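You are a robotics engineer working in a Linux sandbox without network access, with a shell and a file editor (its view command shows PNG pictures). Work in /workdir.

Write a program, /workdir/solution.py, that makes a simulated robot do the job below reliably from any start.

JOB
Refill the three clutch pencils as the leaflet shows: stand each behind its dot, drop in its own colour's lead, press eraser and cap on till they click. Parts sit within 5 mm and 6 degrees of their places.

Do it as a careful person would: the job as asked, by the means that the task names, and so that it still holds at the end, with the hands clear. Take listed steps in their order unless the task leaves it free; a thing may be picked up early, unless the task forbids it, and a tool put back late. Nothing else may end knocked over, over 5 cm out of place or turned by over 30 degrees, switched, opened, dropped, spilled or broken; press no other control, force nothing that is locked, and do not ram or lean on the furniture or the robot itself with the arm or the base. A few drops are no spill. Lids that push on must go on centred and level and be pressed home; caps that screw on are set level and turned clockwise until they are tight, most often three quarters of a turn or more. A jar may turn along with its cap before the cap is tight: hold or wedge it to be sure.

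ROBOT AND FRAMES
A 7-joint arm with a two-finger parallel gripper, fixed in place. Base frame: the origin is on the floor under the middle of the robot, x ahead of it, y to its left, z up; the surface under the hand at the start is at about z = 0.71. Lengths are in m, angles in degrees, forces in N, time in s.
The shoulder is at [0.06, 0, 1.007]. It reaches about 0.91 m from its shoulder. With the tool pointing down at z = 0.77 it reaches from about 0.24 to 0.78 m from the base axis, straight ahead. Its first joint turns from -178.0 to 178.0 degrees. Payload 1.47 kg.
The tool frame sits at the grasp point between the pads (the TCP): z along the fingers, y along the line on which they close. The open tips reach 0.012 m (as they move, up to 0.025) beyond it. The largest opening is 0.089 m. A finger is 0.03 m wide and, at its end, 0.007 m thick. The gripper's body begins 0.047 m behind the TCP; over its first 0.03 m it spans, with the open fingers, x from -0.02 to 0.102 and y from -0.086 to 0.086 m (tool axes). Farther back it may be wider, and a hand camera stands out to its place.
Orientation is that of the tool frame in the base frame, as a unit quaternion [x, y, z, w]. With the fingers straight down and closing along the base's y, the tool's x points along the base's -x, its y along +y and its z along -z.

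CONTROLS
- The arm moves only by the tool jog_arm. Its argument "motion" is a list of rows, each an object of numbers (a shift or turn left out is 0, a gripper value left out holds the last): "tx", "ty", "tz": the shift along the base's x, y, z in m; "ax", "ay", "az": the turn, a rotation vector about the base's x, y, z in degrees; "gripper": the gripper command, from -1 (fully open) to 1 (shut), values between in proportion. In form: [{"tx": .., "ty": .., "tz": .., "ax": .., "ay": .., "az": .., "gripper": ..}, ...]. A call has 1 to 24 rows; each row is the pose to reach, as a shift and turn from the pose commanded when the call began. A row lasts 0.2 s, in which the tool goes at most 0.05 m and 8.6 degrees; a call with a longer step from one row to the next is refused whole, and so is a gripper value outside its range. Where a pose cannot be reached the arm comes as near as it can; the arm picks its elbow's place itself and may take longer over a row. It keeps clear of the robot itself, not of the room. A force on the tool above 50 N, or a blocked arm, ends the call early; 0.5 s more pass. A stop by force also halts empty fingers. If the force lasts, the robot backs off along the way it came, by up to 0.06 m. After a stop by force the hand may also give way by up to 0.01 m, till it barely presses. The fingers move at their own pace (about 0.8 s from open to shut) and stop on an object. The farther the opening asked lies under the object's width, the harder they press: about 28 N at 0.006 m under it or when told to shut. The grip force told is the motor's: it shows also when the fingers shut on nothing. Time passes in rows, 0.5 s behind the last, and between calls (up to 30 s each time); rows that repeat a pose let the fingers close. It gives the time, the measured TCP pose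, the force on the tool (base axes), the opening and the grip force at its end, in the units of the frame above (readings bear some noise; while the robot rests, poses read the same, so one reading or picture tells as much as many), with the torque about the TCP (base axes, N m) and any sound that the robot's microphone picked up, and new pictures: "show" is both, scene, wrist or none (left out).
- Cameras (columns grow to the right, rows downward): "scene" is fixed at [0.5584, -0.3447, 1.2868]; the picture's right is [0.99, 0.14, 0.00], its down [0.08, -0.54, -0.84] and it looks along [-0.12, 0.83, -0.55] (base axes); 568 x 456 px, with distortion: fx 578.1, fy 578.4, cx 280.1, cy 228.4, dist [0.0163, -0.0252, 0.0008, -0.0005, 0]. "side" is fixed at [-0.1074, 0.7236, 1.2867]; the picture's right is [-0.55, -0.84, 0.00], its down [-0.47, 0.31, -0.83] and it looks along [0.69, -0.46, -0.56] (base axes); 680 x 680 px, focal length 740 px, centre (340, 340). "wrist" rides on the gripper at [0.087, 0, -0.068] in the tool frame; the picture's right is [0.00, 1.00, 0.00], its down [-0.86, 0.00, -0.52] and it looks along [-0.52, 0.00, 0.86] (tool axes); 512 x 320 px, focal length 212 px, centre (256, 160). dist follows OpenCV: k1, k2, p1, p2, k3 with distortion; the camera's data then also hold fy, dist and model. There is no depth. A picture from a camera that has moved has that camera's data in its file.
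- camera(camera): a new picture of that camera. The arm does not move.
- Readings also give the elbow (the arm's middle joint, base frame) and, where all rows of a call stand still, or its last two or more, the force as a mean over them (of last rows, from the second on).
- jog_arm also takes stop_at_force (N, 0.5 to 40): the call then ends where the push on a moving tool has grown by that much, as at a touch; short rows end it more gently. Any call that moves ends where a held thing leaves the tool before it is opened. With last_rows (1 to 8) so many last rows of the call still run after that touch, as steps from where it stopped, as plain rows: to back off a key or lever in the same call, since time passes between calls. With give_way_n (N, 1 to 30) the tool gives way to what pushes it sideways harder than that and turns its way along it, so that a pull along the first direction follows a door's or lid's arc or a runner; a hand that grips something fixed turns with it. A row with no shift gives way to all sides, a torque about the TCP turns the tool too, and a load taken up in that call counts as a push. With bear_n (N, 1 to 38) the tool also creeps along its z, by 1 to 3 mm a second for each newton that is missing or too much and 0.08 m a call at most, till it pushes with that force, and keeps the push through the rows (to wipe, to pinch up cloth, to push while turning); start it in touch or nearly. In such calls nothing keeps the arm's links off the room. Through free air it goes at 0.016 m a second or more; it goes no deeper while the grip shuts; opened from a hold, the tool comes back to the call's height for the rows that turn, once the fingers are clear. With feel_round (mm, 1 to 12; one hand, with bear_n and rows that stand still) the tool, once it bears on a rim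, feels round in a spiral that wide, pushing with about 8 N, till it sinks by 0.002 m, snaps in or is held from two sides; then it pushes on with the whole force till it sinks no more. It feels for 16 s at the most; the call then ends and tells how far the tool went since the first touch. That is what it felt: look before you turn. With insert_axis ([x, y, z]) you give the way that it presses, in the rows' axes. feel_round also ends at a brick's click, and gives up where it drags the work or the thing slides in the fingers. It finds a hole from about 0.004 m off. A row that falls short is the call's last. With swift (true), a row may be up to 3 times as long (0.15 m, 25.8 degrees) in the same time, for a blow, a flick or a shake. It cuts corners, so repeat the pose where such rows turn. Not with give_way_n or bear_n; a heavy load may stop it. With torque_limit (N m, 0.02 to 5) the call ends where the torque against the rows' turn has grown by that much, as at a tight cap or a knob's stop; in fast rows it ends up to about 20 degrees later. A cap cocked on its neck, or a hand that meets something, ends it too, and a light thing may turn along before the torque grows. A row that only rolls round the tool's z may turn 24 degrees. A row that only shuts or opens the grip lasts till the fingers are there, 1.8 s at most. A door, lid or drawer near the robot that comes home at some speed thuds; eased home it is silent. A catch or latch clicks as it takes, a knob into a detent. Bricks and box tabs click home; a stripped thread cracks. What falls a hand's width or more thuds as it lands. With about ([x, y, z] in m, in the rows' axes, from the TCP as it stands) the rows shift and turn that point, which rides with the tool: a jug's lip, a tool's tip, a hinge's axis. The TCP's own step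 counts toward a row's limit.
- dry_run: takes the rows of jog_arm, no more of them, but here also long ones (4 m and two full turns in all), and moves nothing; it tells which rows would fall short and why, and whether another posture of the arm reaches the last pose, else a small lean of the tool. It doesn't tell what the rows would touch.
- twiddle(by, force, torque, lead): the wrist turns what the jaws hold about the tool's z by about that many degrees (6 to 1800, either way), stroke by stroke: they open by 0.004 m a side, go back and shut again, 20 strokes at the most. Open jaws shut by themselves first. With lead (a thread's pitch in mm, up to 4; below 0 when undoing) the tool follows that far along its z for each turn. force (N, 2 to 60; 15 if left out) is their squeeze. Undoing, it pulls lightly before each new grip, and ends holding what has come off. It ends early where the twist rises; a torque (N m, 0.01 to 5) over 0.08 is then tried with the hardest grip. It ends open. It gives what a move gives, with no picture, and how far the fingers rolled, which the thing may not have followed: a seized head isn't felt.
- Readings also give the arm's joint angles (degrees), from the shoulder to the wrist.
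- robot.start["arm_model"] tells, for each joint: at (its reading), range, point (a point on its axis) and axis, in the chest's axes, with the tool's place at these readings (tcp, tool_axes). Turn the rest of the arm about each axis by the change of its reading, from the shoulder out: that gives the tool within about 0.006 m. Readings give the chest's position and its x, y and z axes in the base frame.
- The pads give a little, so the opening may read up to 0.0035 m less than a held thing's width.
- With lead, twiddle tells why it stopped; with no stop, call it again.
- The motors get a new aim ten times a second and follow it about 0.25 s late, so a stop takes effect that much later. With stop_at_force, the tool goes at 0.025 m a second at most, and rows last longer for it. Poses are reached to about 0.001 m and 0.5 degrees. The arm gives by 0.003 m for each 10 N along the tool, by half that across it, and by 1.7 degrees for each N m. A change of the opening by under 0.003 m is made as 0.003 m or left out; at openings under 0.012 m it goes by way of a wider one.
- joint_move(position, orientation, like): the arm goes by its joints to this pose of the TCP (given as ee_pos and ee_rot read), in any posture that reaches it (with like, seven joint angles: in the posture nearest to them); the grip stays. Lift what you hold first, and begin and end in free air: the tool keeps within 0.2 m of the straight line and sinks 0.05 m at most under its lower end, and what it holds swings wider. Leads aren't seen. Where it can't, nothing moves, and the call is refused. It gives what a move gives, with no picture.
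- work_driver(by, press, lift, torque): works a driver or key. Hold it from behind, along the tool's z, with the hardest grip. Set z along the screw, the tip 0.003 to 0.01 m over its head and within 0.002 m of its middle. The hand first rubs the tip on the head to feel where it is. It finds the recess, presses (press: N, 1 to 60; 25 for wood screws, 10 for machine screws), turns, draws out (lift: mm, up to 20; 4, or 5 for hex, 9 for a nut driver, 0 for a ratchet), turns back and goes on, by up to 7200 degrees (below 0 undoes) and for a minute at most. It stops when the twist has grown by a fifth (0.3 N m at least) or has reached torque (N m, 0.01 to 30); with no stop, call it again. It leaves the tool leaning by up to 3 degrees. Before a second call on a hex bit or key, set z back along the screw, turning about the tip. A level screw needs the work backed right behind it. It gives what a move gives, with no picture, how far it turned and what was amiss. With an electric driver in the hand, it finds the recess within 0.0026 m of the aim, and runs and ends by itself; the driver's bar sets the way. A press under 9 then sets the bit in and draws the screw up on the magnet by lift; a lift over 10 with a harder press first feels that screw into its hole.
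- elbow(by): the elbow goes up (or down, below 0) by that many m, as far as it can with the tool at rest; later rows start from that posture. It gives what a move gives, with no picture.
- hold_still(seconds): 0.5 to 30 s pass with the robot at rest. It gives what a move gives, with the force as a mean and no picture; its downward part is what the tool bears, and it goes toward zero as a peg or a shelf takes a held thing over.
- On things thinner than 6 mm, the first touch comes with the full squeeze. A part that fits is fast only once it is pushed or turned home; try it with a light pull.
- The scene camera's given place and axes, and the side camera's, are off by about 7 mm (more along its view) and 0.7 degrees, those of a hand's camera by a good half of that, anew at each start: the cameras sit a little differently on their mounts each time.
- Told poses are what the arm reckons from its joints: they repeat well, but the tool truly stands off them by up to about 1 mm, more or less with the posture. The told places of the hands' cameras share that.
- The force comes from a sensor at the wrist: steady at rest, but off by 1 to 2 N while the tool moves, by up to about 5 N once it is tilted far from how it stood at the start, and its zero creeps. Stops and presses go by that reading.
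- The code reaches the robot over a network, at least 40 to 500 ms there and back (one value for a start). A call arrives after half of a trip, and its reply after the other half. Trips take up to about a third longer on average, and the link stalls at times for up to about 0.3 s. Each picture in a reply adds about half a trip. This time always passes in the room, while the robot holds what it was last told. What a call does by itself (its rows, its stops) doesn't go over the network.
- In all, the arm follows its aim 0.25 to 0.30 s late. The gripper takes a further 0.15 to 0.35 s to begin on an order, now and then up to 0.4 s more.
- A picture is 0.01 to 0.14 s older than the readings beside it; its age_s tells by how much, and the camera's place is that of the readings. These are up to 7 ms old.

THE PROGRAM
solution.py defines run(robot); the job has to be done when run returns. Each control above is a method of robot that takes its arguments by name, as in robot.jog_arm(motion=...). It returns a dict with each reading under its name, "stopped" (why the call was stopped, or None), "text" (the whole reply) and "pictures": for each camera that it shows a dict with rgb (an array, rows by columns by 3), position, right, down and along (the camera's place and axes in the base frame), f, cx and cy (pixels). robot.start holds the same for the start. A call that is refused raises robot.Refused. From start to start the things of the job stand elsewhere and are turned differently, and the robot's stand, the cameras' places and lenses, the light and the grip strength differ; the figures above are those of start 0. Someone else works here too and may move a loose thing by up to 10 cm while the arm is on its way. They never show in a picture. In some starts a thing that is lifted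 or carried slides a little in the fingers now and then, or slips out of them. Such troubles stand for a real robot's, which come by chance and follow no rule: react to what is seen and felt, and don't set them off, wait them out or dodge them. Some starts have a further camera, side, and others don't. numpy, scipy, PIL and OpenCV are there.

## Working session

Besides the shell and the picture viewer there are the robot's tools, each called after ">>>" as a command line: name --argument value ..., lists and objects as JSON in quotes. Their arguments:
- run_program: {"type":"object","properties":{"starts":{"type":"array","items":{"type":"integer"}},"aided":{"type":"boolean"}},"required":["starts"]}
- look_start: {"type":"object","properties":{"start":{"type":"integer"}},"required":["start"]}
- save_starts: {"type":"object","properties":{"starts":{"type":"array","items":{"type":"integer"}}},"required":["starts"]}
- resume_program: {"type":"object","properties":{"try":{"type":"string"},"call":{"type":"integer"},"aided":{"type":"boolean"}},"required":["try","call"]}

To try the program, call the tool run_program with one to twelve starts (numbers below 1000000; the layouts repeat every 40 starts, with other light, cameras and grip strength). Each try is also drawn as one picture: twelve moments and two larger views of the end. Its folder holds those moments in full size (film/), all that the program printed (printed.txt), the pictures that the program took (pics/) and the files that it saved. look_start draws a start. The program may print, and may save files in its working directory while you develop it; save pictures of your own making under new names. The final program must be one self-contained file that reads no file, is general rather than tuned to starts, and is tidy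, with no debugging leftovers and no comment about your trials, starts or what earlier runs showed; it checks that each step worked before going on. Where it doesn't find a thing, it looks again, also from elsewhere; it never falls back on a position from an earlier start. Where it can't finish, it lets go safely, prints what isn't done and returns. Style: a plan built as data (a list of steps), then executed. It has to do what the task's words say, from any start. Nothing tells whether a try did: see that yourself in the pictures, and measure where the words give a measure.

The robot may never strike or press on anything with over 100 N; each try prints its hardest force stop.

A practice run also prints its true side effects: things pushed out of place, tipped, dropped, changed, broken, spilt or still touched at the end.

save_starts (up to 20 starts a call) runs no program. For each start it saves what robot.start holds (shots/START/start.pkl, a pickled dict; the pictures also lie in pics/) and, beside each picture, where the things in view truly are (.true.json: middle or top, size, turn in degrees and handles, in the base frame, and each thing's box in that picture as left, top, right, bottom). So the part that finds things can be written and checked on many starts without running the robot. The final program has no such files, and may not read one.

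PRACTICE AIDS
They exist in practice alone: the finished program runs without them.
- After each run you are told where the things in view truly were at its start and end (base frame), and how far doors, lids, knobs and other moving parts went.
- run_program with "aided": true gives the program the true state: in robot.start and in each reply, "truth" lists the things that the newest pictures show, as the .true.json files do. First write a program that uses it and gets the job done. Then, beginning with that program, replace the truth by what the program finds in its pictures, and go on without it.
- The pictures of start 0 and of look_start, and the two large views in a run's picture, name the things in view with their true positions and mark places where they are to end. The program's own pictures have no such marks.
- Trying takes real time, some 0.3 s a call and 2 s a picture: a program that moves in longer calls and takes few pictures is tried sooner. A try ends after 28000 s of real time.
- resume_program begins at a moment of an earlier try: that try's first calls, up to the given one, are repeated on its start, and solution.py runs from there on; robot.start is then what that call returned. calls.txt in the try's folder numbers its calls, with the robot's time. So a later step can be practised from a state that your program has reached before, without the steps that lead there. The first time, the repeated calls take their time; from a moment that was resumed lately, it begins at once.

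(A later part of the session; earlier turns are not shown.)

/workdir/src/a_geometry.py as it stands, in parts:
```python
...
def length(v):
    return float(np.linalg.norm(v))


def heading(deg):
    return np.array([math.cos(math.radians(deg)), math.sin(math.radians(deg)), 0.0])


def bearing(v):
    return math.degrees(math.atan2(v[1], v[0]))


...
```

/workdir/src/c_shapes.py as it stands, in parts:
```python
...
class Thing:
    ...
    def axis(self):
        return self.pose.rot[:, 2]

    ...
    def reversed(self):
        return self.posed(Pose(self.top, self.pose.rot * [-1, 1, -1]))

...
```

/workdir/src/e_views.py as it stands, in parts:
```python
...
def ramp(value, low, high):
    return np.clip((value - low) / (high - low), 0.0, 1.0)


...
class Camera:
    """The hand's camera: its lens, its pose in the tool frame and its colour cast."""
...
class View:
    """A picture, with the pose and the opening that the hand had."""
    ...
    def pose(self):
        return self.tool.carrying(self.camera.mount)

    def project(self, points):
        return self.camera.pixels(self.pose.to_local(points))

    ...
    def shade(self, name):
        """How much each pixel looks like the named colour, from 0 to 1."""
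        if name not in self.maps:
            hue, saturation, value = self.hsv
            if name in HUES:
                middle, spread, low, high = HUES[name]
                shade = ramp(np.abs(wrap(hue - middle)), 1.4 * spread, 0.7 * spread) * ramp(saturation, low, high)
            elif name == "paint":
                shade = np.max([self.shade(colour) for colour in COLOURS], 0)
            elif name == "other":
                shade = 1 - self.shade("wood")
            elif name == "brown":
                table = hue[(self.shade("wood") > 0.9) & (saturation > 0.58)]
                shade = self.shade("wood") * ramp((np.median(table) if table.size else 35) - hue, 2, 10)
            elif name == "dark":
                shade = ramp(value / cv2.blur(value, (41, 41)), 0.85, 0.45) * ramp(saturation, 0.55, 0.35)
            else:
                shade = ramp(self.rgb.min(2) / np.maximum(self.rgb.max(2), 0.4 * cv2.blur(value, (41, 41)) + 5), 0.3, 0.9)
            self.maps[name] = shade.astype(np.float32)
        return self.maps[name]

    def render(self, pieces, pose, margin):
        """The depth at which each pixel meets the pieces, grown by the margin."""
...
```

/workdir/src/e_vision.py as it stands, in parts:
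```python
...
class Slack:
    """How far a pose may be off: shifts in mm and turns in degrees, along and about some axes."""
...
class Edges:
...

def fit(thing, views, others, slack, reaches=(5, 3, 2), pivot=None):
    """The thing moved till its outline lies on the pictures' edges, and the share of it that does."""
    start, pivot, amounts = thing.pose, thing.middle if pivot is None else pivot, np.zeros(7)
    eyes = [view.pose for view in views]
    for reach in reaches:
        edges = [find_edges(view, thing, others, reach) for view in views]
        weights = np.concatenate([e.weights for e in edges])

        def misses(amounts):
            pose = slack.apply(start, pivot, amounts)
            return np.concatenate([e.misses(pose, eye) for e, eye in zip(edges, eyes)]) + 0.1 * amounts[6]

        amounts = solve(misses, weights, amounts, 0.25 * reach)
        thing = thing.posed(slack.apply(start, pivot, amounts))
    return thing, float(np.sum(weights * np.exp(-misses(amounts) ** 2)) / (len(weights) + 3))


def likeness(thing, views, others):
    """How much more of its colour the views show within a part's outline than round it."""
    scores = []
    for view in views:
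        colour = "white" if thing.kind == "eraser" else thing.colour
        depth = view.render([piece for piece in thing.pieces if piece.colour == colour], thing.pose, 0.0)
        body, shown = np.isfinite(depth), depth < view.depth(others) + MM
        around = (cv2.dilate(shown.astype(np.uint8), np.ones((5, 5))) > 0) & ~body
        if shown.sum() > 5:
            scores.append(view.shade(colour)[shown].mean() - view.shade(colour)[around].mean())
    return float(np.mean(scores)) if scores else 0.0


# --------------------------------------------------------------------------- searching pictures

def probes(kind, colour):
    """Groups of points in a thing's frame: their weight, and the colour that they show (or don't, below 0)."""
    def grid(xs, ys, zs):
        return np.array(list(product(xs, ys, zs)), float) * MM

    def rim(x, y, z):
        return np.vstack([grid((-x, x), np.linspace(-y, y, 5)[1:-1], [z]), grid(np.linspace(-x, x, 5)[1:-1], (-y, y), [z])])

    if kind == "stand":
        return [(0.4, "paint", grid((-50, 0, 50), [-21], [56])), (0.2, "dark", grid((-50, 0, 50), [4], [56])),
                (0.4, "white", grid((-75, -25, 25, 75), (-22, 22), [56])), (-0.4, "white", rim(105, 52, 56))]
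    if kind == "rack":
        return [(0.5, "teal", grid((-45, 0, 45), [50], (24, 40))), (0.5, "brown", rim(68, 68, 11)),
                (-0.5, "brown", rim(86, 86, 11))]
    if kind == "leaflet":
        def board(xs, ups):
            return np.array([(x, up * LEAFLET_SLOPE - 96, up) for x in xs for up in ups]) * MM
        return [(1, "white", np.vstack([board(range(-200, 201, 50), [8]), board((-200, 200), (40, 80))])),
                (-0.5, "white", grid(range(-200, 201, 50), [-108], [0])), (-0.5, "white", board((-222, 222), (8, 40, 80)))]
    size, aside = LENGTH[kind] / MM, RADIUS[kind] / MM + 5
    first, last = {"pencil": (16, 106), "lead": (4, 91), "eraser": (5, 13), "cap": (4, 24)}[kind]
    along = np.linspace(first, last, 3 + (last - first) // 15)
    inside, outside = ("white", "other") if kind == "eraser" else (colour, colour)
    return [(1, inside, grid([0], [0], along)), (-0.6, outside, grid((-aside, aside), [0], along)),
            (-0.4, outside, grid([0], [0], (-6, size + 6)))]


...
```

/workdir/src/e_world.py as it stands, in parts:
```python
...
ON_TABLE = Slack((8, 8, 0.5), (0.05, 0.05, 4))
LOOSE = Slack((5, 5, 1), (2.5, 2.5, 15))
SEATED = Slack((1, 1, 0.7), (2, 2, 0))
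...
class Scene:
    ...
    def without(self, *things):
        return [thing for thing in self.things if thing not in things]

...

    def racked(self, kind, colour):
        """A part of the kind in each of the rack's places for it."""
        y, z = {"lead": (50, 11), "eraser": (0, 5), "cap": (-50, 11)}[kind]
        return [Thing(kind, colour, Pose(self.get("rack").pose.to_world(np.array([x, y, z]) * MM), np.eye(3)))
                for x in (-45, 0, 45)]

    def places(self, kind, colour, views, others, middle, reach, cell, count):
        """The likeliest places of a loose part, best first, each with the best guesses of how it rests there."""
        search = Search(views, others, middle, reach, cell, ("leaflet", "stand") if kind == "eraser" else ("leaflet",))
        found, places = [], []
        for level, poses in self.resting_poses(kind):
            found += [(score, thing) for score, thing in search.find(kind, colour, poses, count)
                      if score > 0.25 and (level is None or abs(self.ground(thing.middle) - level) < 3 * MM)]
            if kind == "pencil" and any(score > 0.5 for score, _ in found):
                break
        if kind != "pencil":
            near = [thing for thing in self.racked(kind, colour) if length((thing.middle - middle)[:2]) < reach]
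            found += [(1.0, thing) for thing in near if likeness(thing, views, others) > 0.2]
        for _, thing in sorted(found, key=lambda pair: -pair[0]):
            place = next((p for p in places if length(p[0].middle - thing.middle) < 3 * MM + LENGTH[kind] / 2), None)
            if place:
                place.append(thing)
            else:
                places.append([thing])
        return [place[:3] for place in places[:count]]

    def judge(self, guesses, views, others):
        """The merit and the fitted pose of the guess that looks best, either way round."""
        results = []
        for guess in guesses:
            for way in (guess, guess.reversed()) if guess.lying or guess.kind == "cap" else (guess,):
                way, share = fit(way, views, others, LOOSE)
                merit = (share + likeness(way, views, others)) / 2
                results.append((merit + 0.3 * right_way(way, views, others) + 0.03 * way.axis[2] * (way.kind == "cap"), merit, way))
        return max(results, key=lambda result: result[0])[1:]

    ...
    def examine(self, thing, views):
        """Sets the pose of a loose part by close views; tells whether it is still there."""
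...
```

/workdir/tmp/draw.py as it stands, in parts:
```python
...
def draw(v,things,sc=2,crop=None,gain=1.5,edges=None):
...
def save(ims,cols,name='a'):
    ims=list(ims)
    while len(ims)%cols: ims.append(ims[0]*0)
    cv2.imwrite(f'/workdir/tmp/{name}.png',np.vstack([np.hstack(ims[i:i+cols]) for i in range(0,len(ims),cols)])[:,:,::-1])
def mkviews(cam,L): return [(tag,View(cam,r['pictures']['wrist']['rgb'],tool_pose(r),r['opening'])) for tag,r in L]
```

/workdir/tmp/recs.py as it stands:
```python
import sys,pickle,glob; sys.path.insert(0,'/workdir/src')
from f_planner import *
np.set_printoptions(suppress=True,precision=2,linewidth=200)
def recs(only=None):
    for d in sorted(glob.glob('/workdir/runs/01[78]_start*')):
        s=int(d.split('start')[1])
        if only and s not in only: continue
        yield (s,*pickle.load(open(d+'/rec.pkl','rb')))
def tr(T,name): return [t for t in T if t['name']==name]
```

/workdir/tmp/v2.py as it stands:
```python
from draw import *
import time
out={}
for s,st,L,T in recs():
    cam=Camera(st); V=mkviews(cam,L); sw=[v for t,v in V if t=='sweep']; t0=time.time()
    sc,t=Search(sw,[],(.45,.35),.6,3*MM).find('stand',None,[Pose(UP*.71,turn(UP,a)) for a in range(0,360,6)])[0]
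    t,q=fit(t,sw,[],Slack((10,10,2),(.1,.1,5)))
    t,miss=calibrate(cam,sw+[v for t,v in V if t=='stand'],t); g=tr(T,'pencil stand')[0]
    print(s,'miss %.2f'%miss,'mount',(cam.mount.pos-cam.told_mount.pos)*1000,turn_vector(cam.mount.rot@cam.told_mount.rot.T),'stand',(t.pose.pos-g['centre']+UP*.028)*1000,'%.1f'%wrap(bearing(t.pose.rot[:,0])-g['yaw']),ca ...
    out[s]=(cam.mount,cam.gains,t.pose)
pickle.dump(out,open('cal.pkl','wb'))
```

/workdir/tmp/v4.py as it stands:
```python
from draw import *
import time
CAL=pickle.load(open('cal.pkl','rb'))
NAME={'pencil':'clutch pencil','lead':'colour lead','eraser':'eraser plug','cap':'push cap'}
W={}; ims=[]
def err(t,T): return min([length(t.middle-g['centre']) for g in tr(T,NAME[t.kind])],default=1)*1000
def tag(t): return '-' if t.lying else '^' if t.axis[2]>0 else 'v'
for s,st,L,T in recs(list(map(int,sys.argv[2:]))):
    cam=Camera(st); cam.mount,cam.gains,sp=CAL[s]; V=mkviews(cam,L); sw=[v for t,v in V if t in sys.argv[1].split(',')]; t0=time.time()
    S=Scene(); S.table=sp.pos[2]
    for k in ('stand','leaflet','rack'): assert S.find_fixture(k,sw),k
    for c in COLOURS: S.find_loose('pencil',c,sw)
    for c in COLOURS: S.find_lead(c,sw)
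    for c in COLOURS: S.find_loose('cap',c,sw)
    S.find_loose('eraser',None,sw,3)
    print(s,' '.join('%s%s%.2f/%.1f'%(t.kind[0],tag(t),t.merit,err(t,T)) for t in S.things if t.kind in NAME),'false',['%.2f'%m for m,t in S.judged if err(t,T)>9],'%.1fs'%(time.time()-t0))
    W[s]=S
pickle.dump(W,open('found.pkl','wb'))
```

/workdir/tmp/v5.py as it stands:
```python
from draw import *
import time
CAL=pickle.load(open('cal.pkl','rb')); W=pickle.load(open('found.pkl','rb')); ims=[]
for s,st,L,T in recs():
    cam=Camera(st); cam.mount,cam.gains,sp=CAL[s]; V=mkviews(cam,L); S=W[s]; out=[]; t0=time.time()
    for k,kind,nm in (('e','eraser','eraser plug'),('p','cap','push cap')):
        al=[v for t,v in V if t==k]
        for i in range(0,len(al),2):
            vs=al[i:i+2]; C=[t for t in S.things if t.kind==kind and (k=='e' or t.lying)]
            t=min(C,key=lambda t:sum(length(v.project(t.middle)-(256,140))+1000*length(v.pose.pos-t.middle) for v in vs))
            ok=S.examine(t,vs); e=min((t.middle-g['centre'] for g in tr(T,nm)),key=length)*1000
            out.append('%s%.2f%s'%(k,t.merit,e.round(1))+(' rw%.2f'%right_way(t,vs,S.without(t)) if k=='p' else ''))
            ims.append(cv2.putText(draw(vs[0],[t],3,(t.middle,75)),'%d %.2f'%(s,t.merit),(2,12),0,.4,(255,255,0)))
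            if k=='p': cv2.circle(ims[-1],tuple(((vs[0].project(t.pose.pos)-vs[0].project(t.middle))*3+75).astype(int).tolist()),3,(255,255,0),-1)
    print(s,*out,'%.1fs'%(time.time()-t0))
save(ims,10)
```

View /workdir/tmp/a.png

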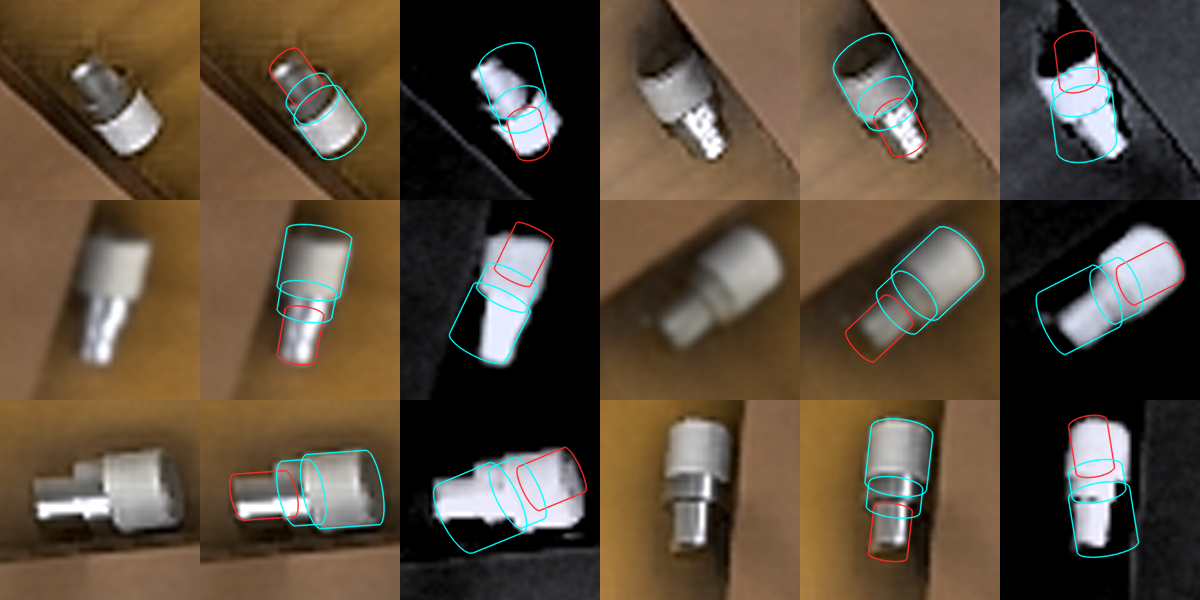

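```bash
cd /workdir; python - <<'E'
p='/workdir/src/e_views.py'; s=open(p).read()
i=s.index("                shade = ramp(self.rgb.min(2)"); j=s.index("\n",i)
s=s[:i]+"                shade = ramp(self.rgb[..., 2] / np.maximum(value, 0.5 * cv2.blur(value, (41, 41)) + 5), 0.5, 1.0)\n                shade = shade * ramp(saturation, 0.5, 0.3)"+s[j:]
open(p,'w').write(s)
p='/workdir/src/e_vision.py'; s=open(p).read()
s=s.replace("        if shown.sum() > 5:","        if shown.sum() > 5 and around.any():")
open(p,'w').write(s)
p='/workdir/src/e_world.py'; s=open(p).read()
s=s.replace("LOOSE = Slack((5, 5, 1)","LOOSE = Slack((5, 5, 0.5)")
open(p,'w').write(s)
E
cd tmp; python v2.py | cut -c1-14 | tr '\n' ' '; python v4.py sweep,rack 2>&1 | grep -v Warn | sed 's/.*c[-^v][0-9./]* e/e/'; python v5.py | cut -c1-100
```

```text
41 miss 0.16 m 43 miss 0.15 m 40 miss 0.16 m 42 miss 0.15 m 44 miss 0.11 m 46 miss 0.13 m 47 miss 0.14 m 49 miss 0.17 m 51 miss 0.13 m 52 miss 0.13 m 53 miss 0.18 m 55 miss 0.15 m 59 miss 0.14 m 73 miss 0.14 m e^0.79/1.4 e-0.61/1.6 ev0.56/6.0 false ['0.43', '0.44', '0.45', '0.38', '0.39', '0.48'] 6.9s
e^0.73/1.2 e^0.71/1.3 e-0.67/0.4 false ['0.57', '0.34', '0.34', '0.46', '0.40', '0.50'] 7.1s
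e-0.75/0.9 e^0.71/1.4 e-0.56/2.5 false ['0.41', '0.37', '0.29', '0.36', '0.50', '0.31'] 7.6s
e-0.70/2.2 e-0.64/1.8 e-0.62/2.4 false ['0.46', '0.37', '0.42', '0.41', '0.32', '0.38'] 7.9s
e^0.74/1.0 e-0.59/0.9 e-0.55/2.8 false ['0.42', '0.32', '0.36', '0.36', '0.41', '0.41'] 7.9s
e-0.75/0.4 e-0.70/0.9 e-0.67/0.9 false ['0.48', '0.42', '0.36', '0.33', '0.34', '0.14'] 7.5s
e-0.65/0.5 e-0.63/1.1 ev0.61/5.5 false ['0.35', '0.28', '0.48', '0.37', '0.36', '0.27'] 7.8s
e-0.74/1.0 e-0.71/1.1 e-0.52/34.9 false ['0.40', '0.37', '0.35', '0.32', '0.52', '0.40'] 7.8s
e-0.70/1.0 e-0.66/1.4 e-0.62/2.0 false ['0.40', '0.41', '0.48', '0.44', '0.45', '0.41'] 7.6s
e-0.71/1.5 e-0.68/0.5 e-0.67/1.9 false ['0.37', '0.37', '0.44', '0.35', '0.36', '0.03'] 7.1s
e-0.71/1.0 e-0.70/1.1 e-0.69/1.0 false ['0.34', '0.39', '0.45', '0.00', '0.40', '0.40'] 7.8s
e-0.67/0.2 e-0.61/0.8 e-0.61/0.7 false ['0.39', '0.49', '0.44', '0.36', '0.34', '0.34'] 8.0s
e-0.71/0.1 e-0.66/0.3 e-0.63/1.3 false ['0.43', '0.42', '0.18', '0.38', '0.45', '0.35'] 7.1s
e-0.66/1.4 e-0.60/1.2 e-0.51/81.9 false ['0.39', '0.51', '0.34', '0.41', '0.00', '0.37', '0.45'] 7.8s
41 e0.67[ 0.2 -0.5  1.2] e0.47[-0.2  0.9  0.3] e0.42[1.4 0.7 0.3] p0.75[0.6 0.9 0.3] rw0.00 1.2s
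43 e0.74[ 0.1 -0.3  0.1] e0.72[-0.6 -0.4  0.4] e0.72[-0.3 -0.5  0.2] p0.76[-0.2 -0.2 -0.4] rw0.27 1.
40 e0.68[ 0.7 -0.2  0.7] e0.66[-0.5 -0.2  1.7] e0.61[ 0.4 -0.5  0.6] p0.67[ 0.7 -0.4 -0.1] rw0.02 p0
42 e0.69[-0.4 -1.6 -0. ] e0.72[ 0.3 -1.3  0.8] e0.65[-0.3 -1.7 -0.3] p0.87[-0.6 -1.1  0.2] rw0.00 1.
44 e0.59[-0.7  0.7  0.5] e0.72[0.1 0.8 0.4] e0.51[-2.6 -1.9  0.2] p0.79[-0.3  1.2  0.2] rw0.42 1.1s
46 e0.68[0.2 0.2 0.1] e0.73[0.4 0.6 0.7] e0.69[0.4 0.4 0.4] p0.73[ 0.2 -0.   0.3] rw0.00 1.1s
47 e0.61[ 0.4 -0.4  0. ] e0.71[0.5 0.1 0.2] e0.65[ 0.7 -0.8  0. ] 0.7s
49 e0.42[ 0.4 -0.1  0.9] e0.75[-0.1  0.1  0.8] e0.69[0.1 0.5 0.9] p0.81[-0.3  0.2  0.7] rw0.00 0.9s
51 e0.66[-0.4 -0.2  0.6] e0.72[0.3 0.6 0.3] e0.55[-0.1  0.4  0.2] 0.7s
52 e0.66[-0.1 -0.4 -0. ] e0.67[-0.  -0.7  0.3] e0.31[-0.5 -1.4  0.2] p0.81[0.1 0.1 0.8] rw0.00 0.8s
53 e0.62[ 0.6 -0.1  0.1] e0.71[0.3 1.1 0.5] e0.63[0.5 0.1 0. ] p0.83[0.4 0.8 0.5] rw0.00 0.8s
55 e0.67[ 0.1 -0.1 -0.2] e0.72[-0.5  0.5  0.2] e0.71[ 0.1  0.2 -0.2] p0.75[-0.7  0.   0. ] rw0.00 1.
59 e0.61[-2.2  1.7  3.9] e0.62[ 0.4  0.7 -0.2] e0.64[-3.6 -1.   4.1] p0.89[-0.   0.1 -0. ] rw0.00 1.
73 e0.70[0.2 0.3 0.3] e0.61[-0.   0.5  0.1] e0.47[-4.4 -2.1  4.6] 0.8s
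```

```bash
cd /workdir; python - <<'E'
p='/workdir/src/e_vision.py'; s=open(p).read()
old=s[s.index("def likeness("):s.index("# --------------------------------------------------------------------------- searching")]
new='''def likeness(thing, views, others):
    """How well a part's outline covers its colour in the views: what both cover as a share of what either does."""
    colour, both, either = "white" if thing.kind == "eraser" else thing.colour, 0.0, 10.0
    for view in views:
        depth = view.render([piece for piece in thing.pieces if piece.colour == colour], thing.pose, 0.0)
        body, shown = np.isfinite(depth), depth < view.depth(others) + MM
        size = 2 * round(9 * MM * view.camera.focal / length(view.pose.pos - thing.middle)) + 1
        around = (cv2.dilate(shown.astype(np.uint8), np.ones((size, size))) > 0) & ~body
        around &= np.isinf(view.depth([other for other in others if other.kind not in ("rack", "rest")]))
        if shown.any() and around.any():
            ground = min(np.median(view.shade(colour)[around]) + 0.05, 0.4)
            inside, outside = (ramp(view.shade(colour)[pixels], ground, 0.8).sum() for pixels in (shown, around))
            both, either = both + inside, either + shown.sum() + outside
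    return float(both / either)


'''
s=s.replace(old,new)
open(p,'w').write(s)
p='/workdir/src/e_world.py'; s=open(p).read()
s=s.replace("merit = (share + likeness(way, views, others)) / 2","merit = 0.3 * share + 0.7 * likeness(way, views, others)")
s=s.replace("(level is None or abs(self.ground(thing.middle) - level) < 3 * MM)]","self.bears(thing, level)]")
s=s.replace('''    def racked(''','''    def bears(self, thing, level):
        """Whether the ground under the thing is at that level."""
        return level is None or any(abs(self.ground(thing.middle + 3 * MM * heading(a)) - level) < 3 * MM
                                    for a in range(0, 360, 60))

    def racked(''')
s=s.replace("likeness(thing, views, others) > 0.2]","likeness(thing, views, others) > 0.25]")
s=s.replace("return [place[:3] for place in places[:count]]","return [place[:4] for place in places[:count]]")
open(p,'w').write(s)
E
cd tmp; python v4.py sweep,rack 2>&1 | grep -v Warn | sed 's/l^.*l^[0-9./]* //'; python v5.py | cut -c1-100
```

```text
41 p-0.75/0.3 p-0.84/0.6 p-0.71/0.7 c^0.86/0.4 c-0.85/1.0 c^0.77/0.4 e^0.78/1.4 e-0.58/1.6 e-0.56/0.8 false ['0.34', '0.33', '0.38', '0.28', '0.29', '0.39'] 7.0s
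43 p-0.76/0.5 p-0.77/0.9 p-0.67/0.5 c^0.82/1.2 c^0.61/1.0 c-0.82/0.7 e-0.73/0.4 e^0.69/1.2 e^0.68/1.3 false ['0.43', '0.29', '0.32', '0.38', '0.39', '0.41'] 6.8s
40 p-0.77/0.7 p-0.76/0.8 p-0.73/1.3 c^0.83/1.3 c-0.77/0.6 c-0.83/0.9 e-0.77/0.9 e^0.69/1.4 e-0.63/2.5 false ['0.37', '0.32', '0.32', '0.32', '0.56', '0.25'] 6.8s
42 p-0.82/0.6 p-0.81/0.7 p-0.78/1.2 c-0.88/1.7 c^0.64/1.5 c^0.80/2.0 e-0.68/2.2 e-0.67/1.8 e-0.65/2.4 false ['0.40', '0.33', '0.38', '0.35', '0.27', '0.31'] 7.2s
44 p-0.78/0.6 p-0.79/1.1 p-0.70/0.9 c^0.83/0.7 c^0.63/1.0 c-0.89/1.1 e^0.73/1.0 e-0.55/2.8 e-0.51/0.9 false ['0.32', '0.31', '0.29', '0.27', '0.33', '0.32'] 7.1s
46 p-0.78/0.4 p-0.81/0.3 p-0.76/0.8 c^0.86/1.1 c-0.82/0.5 c^0.77/0.7 e-0.76/0.4 e-0.70/0.9 e-0.70/0.9 false ['0.40', '0.37', '0.33', '0.28', '0.29', '0.15'] 7.1s
47 p-0.78/0.6 p-0.83/1.0 p-0.70/0.6 c^0.86/0.5 c^0.71/0.9 c^0.82/0.3 e-0.61/0.8 e-0.60/1.1 e-0.60/0.5 false ['0.32', '0.25', '0.43', '0.28', '0.29', '0.28'] 7.2s
49 p-0.76/1.9 p-0.77/1.0 p-0.72/1.3 c^0.84/1.0 c^0.60/0.9 c-0.88/0.8 e-0.75/1.0 e-0.72/1.1 e-0.56/4.1 false ['0.38', '0.35', '0.38', '0.30', '0.28', '0.42'] 7.9s
51 p-0.77/0.7 p-0.79/0.7 p-0.69/0.8 c^0.81/1.0 c^0.57/1.2 c^0.74/1.3 e-0.73/1.0 e-0.67/1.4 e-0.62/2.0 false ['0.42', '0.38', '0.42', '0.36', '0.36', '0.34'] 7.3s
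52 p-0.77/0.6 p-0.81/1.3 p-0.72/1.3 c^0.83/0.2 c-0.81/0.4 c^0.74/0.8 e-0.71/1.5 e-0.70/0.5 e-0.67/1.9 false ['0.31', '0.30', '0.34', '0.29', '0.30', '0.16'] 7.7s
53 p-0.76/1.0 p-0.83/1.1 p-0.72/0.9 c^0.84/0.7 c^0.63/1.4 c-0.86/0.9 e-0.72/1.0 e-0.71/1.0 e-0.71/1.1 false ['0.29', '0.34', '0.38', '0.00', '0.32', '0.31'] 7.8s
55 p-0.80/0.6 p-0.81/1.0 p-0.80/0.6 c^0.84/0.6 c-0.86/0.6 c^0.82/0.8 e-0.67/0.2 e-0.59/0.8 e-0.58/0.7 false ['0.33', '0.43', '0.41', '0.30', '0.39', '0.28'] 8.5s
59 p-0.74/0.4 p-0.83/0.5 p-0.72/0.4 c-0.90/0.3 c^0.63/0.9 c^0.75/0.3 e-0.71/0.1 e-0.62/1.3 e-0.52/0.3 false ['0.44', '0.40', '0.35', '0.33', '0.29', '0.40'] 8.4s
73 p-0.80/0.9 p-0.81/1.1 p-0.77/1.0 c^0.85/1.5 c^0.68/1.5 c^0.79/0.7 e-0.67/1.4 e-0.58/1.2 e-0.46/81.9 false ['0.34', '0.46', '0.28', '0.32', '0.00', '0.30', '0.40'] 10.2s
41 e0.71[ 0.2 -0.5  1.2] e0.53[-0.3  0.7  0.3] e0.41[1.4 0.7 0.3] p0.78[0.6 0.9 0.3] rw0.00 1.5s
43 e0.81[ 0.1 -0.3  0.1] e0.79[-0.6 -0.4  0.4] e0.76[-0.3 -0.5  0.2] p0.80[-0.2 -0.2 -0.4] rw0.27 1.
40 e0.74[ 0.7 -0.2  0.7] e0.76[-0.5 -0.2  1.7] e0.69[ 0.4 -0.5  0.6] p0.72[ 0.7 -0.4 -0.1] rw0.02 p0
42 e0.76[-0.4 -1.6 -0. ] e0.78[ 0.3 -1.3  0.8] e0.72[-0.3 -1.7 -0.3] p0.90[-0.6 -1.1  0.2] rw0.00 1.
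44 e0.66[-0.7  0.7  0.5] e0.79[0.1 0.8 0.4] e0.59[-2.6 -1.9  0.2] p0.82[-0.3  1.2  0.2] rw0.42 1.3s
46 e0.73[0.2 0.2 0.1] e0.78[0.4 0.6 0.7] e0.75[0.4 0.4 0.4] p0.76[ 0.2 -0.   0.3] rw0.00 1.3s
47 e0.66[ 0.4 -0.4  0. ] e0.76[0.5 0.1 0.2] e0.70[ 0.7 -0.8  0. ] 0.9s
49 e0.50[-1.8 -2.4  0.6] e0.80[-0.2  0.1  0.7] e0.76[0.1 0.5 0.9] p0.85[-0.3  0.2  0.7] rw0.00 1.2s
51 e0.74[-0.4 -0.2  0.6] e0.79[0.3 0.6 0.3] e0.64[-0.1  0.4  0.2] 0.8s
52 e0.71[-0.1 -0.4 -0. ] e0.71[-0.  -0.7  0.3] e0.35[-0.5 -1.4  0.2] p0.83[0.1 0.1 0.8] rw0.00 1.1s
53 e0.70[ 0.6 -0.1  0.1] e0.68[0.3 1.1 0.5] e0.69[0.5 0.1 0. ] p0.85[0.4 0.8 0.5] rw0.00 1.1s
55 e0.71[ 0.1 -0.1 -0.2] e0.78[-0.5  0.5  0.2] e0.76[ 0.1  0.2 -0.2] p0.77[-0.7  0.   0. ] rw0.00 1.
59 e0.63[-2.2  1.7  3.9] e0.65[ 0.4  0.7 -0.2] e0.64[-3.6 -1.   4.1] p0.93[-0.   0.1 -0. ] rw0.00 1.
73 e0.73[0.2 0.3 0.3] e0.66[-0.   0.5  0.1] e0.52[-2.9 -1.1  0.9] 1.0s
```

```bash
cd /workdir/tmp; cat > t.py <<'E'
from draw import *
CAL=pickle.load(open('cal.pkl','rb')); W=pickle.load(open('found.pkl','rb')); ims=[]
for s,i in ((41,4),(44,4),(49,0),(59,0),(59,4),(73,4)):
  for s,st,L,T in recs([s]):
    cam=Camera(st); cam.mount,cam.gains,sp=CAL[s]; V=mkviews(cam,L); S=W[s]
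    vs=[v for t,v in V if t=='e'][i:i+2]; C=[t for t in S.things if t.kind=='eraser']
    t=min(C,key=lambda t:sum(length(v.project(t.middle)-(256,140))+1000*length(v.pose.pos-t.middle) for v in vs)); O=S.without(t)
    g=min((np.array(g['centre']) for g in tr(T,'eraser plug')),key=lambda c:length(c-t.middle))
    for gs in S.places('eraser',None,vs,O,t.middle,.038,MM,1)[0]:
        o=[]
        for w in (gs,gs.reversed()) if gs.lying else (gs,):
            w,sh=fit(w,vs,O,LOOSE); o.append('%.2f %.2f %s %.0f'%(sh,likeness(w,vs,O),((w.middle-g)*1000).round(1),bearing(w.axis)))
        print(s,i,'guess',((gs.middle-g)*1000).round(),gs.axis.round(1),'|',*o)
    S.examine(t,vs)
    for v in vs: ims+=[draw(v,[],4,(t.middle,100)),draw(View(cam,np.dstack([v.shade('white')*160]*3),v.tool,0),[t,S.get('rack')],4,(t.middle,100))]
save(ims,8)
E
python t.py
```

```text
41 4 guess [1. 2. 0.] [1. 0. 0.] | 0.25 0.43 [-0.5  1.3  0.4] 24 0.26 0.40 [-0.2  0.2  0.5] -153
41 4 guess [3. 5. 4.] [ 0.  0. -1.] | 0.41 0.40 [3.8 4.  4.1] -145
44 4 guess [-4. -2.  0.] [0.8 0.6 0. ] | 0.46 0.58 [-4.7 -3.6  0.1] 41 0.52 0.62 [-2.6 -1.9  0.2] -142
44 4 guess [-4. -1.  4.] [ 0.  0. -1.] | 0.39 0.49 [-3.7 -2.5  4.4] -88
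49 0 guess [-3. -4.  1.] [0.2 1.  0. ] | 0.38 0.50 [-3.3 -5.1  0.5] 68 0.34 0.57 [-1.8 -2.4  0.6] -122
49 0 guess [0. 2. 5.] [ 0.  0. -1.] | 0.39 0.48 [-0.9 -1.   4.6] -121
59 0 guess [-1. -1. -0.] [-0.8  0.6  0. ] | 0.46 0.66 [ 0.1 -0.2 -0.1] 138 0.43 0.56 [-0.2  0.7 -0. ] -29
59 0 guess [-0.  3.  4.] [ 0.  0. -1.] | 0.57 0.65 [-2.2  1.7  3.9] 127
59 4 guess [-4. -2. -0.] [0.8 0.6 0. ] | 0.36 0.55 [-5.  -1.8  0. ] 32 0.44 0.64 [-2.6 -0.6  0. ] -159
59 4 guess [-4. -4.  4.] [ 0.  0. -1.] | 0.63 0.64 [-3.6 -1.   4.1] -170
73 4 guess [-4. -1.  1.] [1. 0. 0.] | 0.35 0.50 [-5.9 -1.4  0.9] 7 0.37 0.58 [-2.9 -1.1  0.9] -170
73 4 guess [-1. -3.  5.] [ 0.  0. -1.] | 0.42 0.47 [-4.4 -2.1  4.6] 98
```

View /workdir/tmp/a.png

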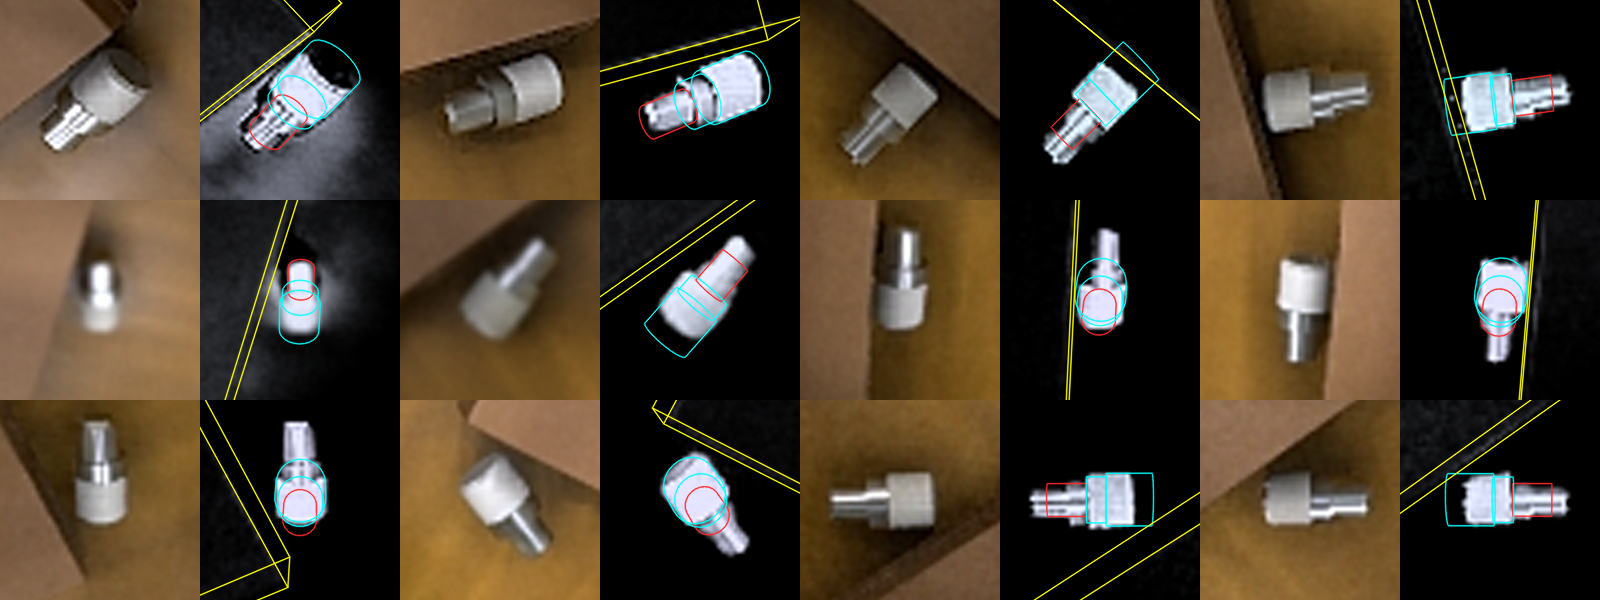

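```bash
cd /workdir; python - <<'E'
p='/workdir/src/e_vision.py'; s=open(p).read()
s=s.replace('"eraser": (5, 13)','"eraser": (2, 14)').replace("grid([0], [0], (-6, size + 6)))]","grid([0], [0], (-4, size + 4)))]")
s=s.replace("reaches=(5, 3, 2)","reaches=(8, 5, 3, 2)").replace("weights, amounts, 0.25 * reach)","weights, amounts, 0.3 * reach)")
open(p,'w').write(s)
p='/workdir/src/e_world.py'; s=open(p).read()
s=s.replace(''' + 0.03 * way.axis[2] * (way.kind == "cap")''',''' + 0.06 * min(way.axis[2], 0)''')
open(p,'w').write(s)
E
cd tmp; python v4.py sweep,rack 2>&1 | grep -v Warn | sed 's/.*c[-^v][0-9./]* e/e/'; python v5.py | cut -c1-80
```

```text
e^0.78/1.5 e-0.59/2.3 e-0.56/0.9 false ['0.30', '0.23', '0.34', '0.28', '0.30', '0.32'] 11.9s
e-0.73/0.4 e^0.70/1.3 e^0.68/1.4 false ['0.39', '0.41', '0.37', '0.38', '0.36', '0.33'] 11.2s
e-0.75/1.0 e^0.70/1.6 e-0.64/2.3 false ['0.34', '0.53', '0.21', '0.14', '0.30', '0.34'] 12.1s
e-0.68/2.2 e-0.67/1.8 e-0.65/2.3 false ['0.35', '0.40', '0.45', '0.34', '0.39', '0.28'] 11.0s
e^0.72/1.1 e-0.57/2.0 e-0.51/0.9 false ['0.37', '0.23', '0.35', '0.33', '0.34', '0.29'] 12.0s
e-0.77/0.4 e-0.70/0.9 e-0.70/0.9 false ['0.28', '0.38', '0.36', '0.17', '0.13', '0.18'] 12.3s
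e-0.61/0.8 e-0.60/0.6 e-0.60/1.0 false ['0.34', '0.26', '0.22', '0.29', '0.29', '0.31'] 13.4s
e-0.75/1.0 e-0.72/1.2 e-0.64/2.8 false ['0.54', '0.33', '0.38', '0.31', '0.30', '0.17'] 13.0s
e-0.73/1.0 e-0.68/1.4 e-0.62/2.0 false ['0.39', '0.35', '0.32', '0.37', '0.37', '0.14'] 11.3s
e-0.71/1.5 e-0.70/0.5 e-0.67/1.6 false ['0.32', '0.34', '0.15', '0.29', '0.31', '0.32'] 10.8s
e-0.73/1.0 e-0.71/0.9 e-0.71/1.1 false ['0.00', '0.29', '0.29', '0.32', '0.39', '0.23'] 10.6s
e-0.68/0.2 e-0.59/0.9 e-0.57/0.6 false ['0.39', '0.40', '0.27', '0.39', '0.38', '0.26'] 12.3s
e-0.70/0.2 e-0.62/1.2 e-0.52/1.5 false ['0.33', '0.45', '0.36', '0.34', '0.28', '0.24'] 10.2s
e-0.68/1.4 e-0.58/1.3 e-0.48/76.0 false ['0.00', '0.27', '0.32', '0.32', '0.32', '0.48', '0.30'] 9.9s
41 e0.72[ 0.2 -0.6  1.4] e0.53[-0.4  0.6  0.3] e0.50[ 0.8  0.3 -0. ] p0.79[0.7 1
43 e0.82[ 0.2 -0.3  0.1] e0.79[-0.6 -0.3  0.5] e0.77[-0.3 -0.5  0.2] p0.82[-0.3 
40 e0.75[ 0.7 -0.2  0.7] e0.77[-0.5 -0.4  1.9] e0.69[ 0.5 -0.5  0.7] p0.74[-0.3 
42 e0.77[-0.4 -1.6  0. ] e0.78[ 0.2 -1.3  0.9] e0.72[-0.3 -1.8 -0.3] p0.90[-0.6 
44 e0.70[-0.4  0.8  0.3] e0.79[-0.   0.8  0.6] e0.73[-0.3  0.3  0.4] p0.82[-0.3 
46 e0.74[0.2 0.3 0.2] e0.79[0.4 0.6 0.8] e0.75[0.4 0.4 0.5] p0.76[0.1 0.1 0.8] r
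47 e0.66[ 0.4 -0.4  0. ] e0.75[0.5 0.1 0.1] e0.70[ 0.7 -0.8  0. ] 1.0s
49 e0.64[-0.3  0.1  0.5] e0.80[-0.1  0.1  0.8] e0.76[0.1 0.5 0.9] p0.85[-0.3  0.
51 e0.74[-0.4 -0.1  0.6] e0.80[0.3 0.6 0.3] e0.64[0.  0.3 0.2] 0.9s
52 e0.71[-0.1 -0.4 -0. ] e0.71[-0.1 -0.6  0.3] e0.35[-0.4 -1.4  0.2] p0.83[-0.1 
53 e0.70[ 0.6 -0.2  0.1] e0.68[0.3 1.1 0.6] e0.69[0.4 0.  0.1] p0.85[0.2 0.7 0.6
55 e0.71[ 0.1 -0.1 -0.1] e0.78[-0.5  0.5  0.3] e0.76[ 0.1  0.2 -0.1] p0.77[-0.8 
59 e0.61[ 0.1 -0.3 -0.1] e0.65[ 0.4  0.6 -0.1] e0.75[ 0.   0.4 -0.1] p0.93[ 0.  
73 e0.73[0.2 0.3 0.2] e0.66[-0.1  0.5  0. ] e0.72[-0.2 -0.5  0.9] 0.9s
```

View /workdir/tmp/a.png

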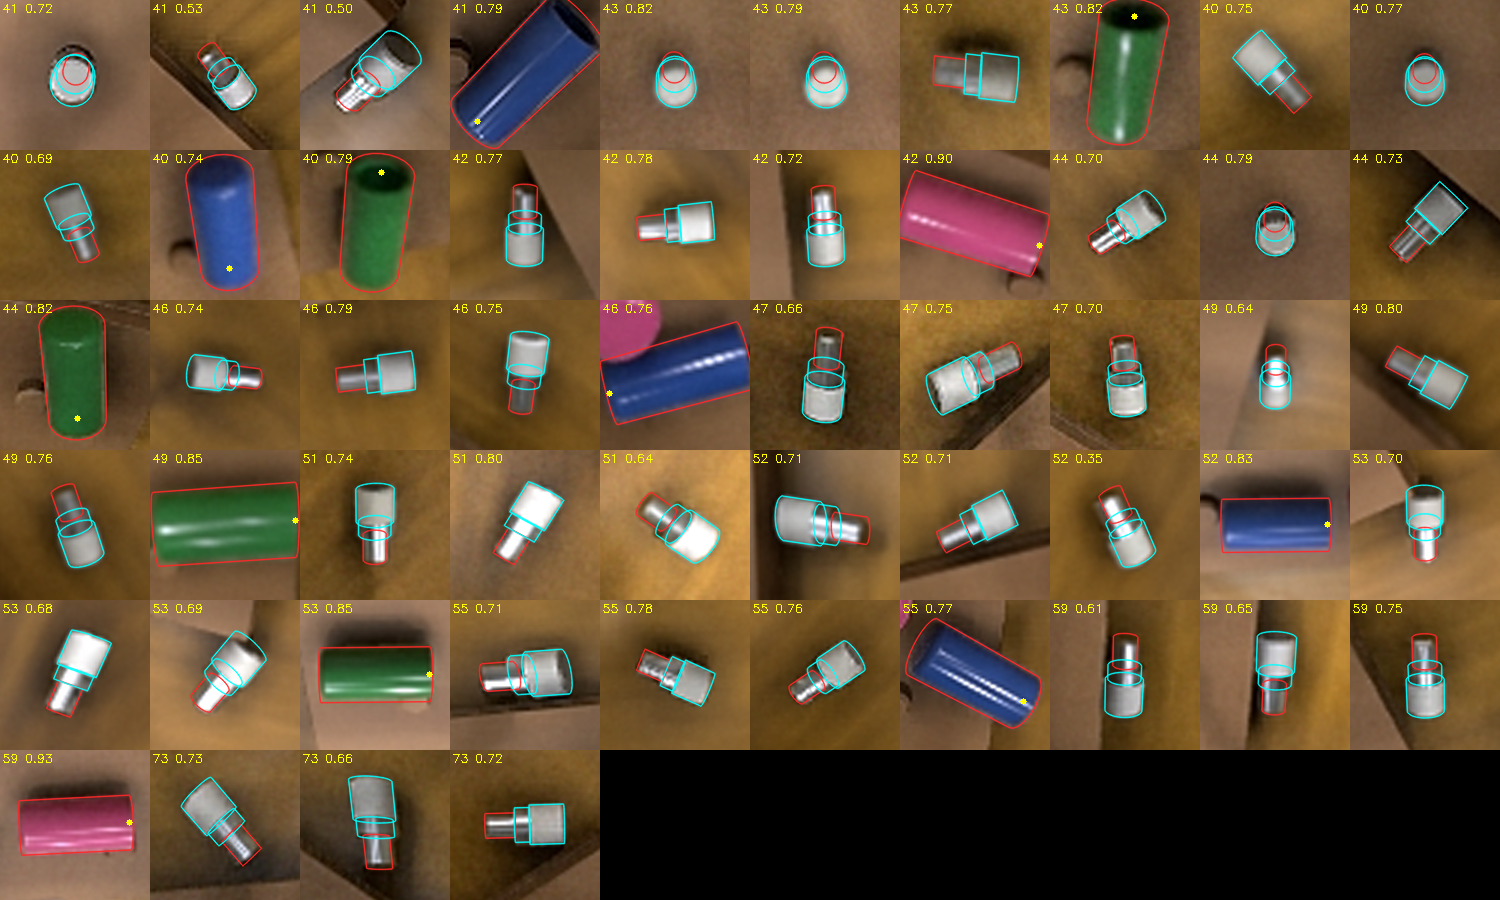

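```bash
cd /workdir; grep -n "heard\|stopped" runs/01[0-6]_start0/printed.txt | grep -o "stop [^{]*{[^}]*}" | sed 's/[0-9.]\+/N/g' | sort | uniq -c | sort -rn | head; sed -n 1,12p runs/016_start0/calls.txt | cut -c1-200; cat runs/018_start40/log.txt | head -20
```

```text
1 1.5 s jog_arm
2 7.3 s joint_move
3 9.3 s jog_arm
4 10.2 s jog_arm
5 11.8 s jog_arm
6 14.1 s jog_arm
7 16.7 s joint_move
8 19.3 s joint_move
9 21.0 s jog_arm
10 22.4 s jog_arm
11 25.4 s jog_arm
12 28.4 s jog_arm
  at 1 [-0.1  0.4 -0.4] [ 75. -41. -29. 150. -39.  30.  28.] [ 72. -40. -26. 150. -35.  29.  26.]
  at 1 [0.1 0.5 0. ] [105. -41. -29. 150. -39.  30.  28.] [102. -40. -26. 150. -35.  30.  26.]
  at 1 [ 0.6 -0.6 -0.7] [ 45. -41. -29. 150. -39.  30.  28.] [ 43. -40. -27. 150. -36.  30.  26.]
['leaflet', 'rest', 'stand', 'lead', 'lead', 'lead', 'rack']
stand plan 0.05
  at 1 [-0.   0.1  0.3] [ 85.  13. -40. 116.  11.  54. 140.] [ 81.  15. -35. 118.  11.  51. 140.]
stand plan 0.03
  at 1 [ 0.2  0.2 -0.1] [ 90.  19. -17. 119. -62.  67. 132.] [ 87.  29. -15. 118. -65.  62. 141.]
stand plan 0.03
  at 1 [ 0.6  0.5 -0.3] [ 43.  13.  -3. 112.   1.  54. -40.] [ 43.  14.  -2. 113.   0.  53. -40.]
stand plan 0.04
  at 1 [0.3 0.6 0. ] [  26.   35.    3.   79.   20.   86. -136.] [  24.   41.    6.   84.   19.   77. -138.]
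stand plan 0.03
  at 1 [0.5 0.5 0.2] [ 48.  14.  -5. 112.   1.  55.  42.] [ 48.  15.  -5. 112.   2.  53.  42.]
stand plan 0.02
  at 2 [ 0.2 -0.2 -0.8] [   0.   27.   10.  106.   51.   82. -134.] [   2.   36.    9.  106.   52.   75. -141.]
rest plan 0.02
  at 1 [-0.6  0.3 -0.2] [  67.   24.    1.   97.   -0.   59. -112.] [  64.   24.    4.   98.   -2.   59. -111.]
rest plan 0.05
  at 1 [0.4 0.3 0.1] [ 94.   2. -21. 132. -43.  34.  86.] [ 87.   4. -15. 132. -44.  34.  87.]
```

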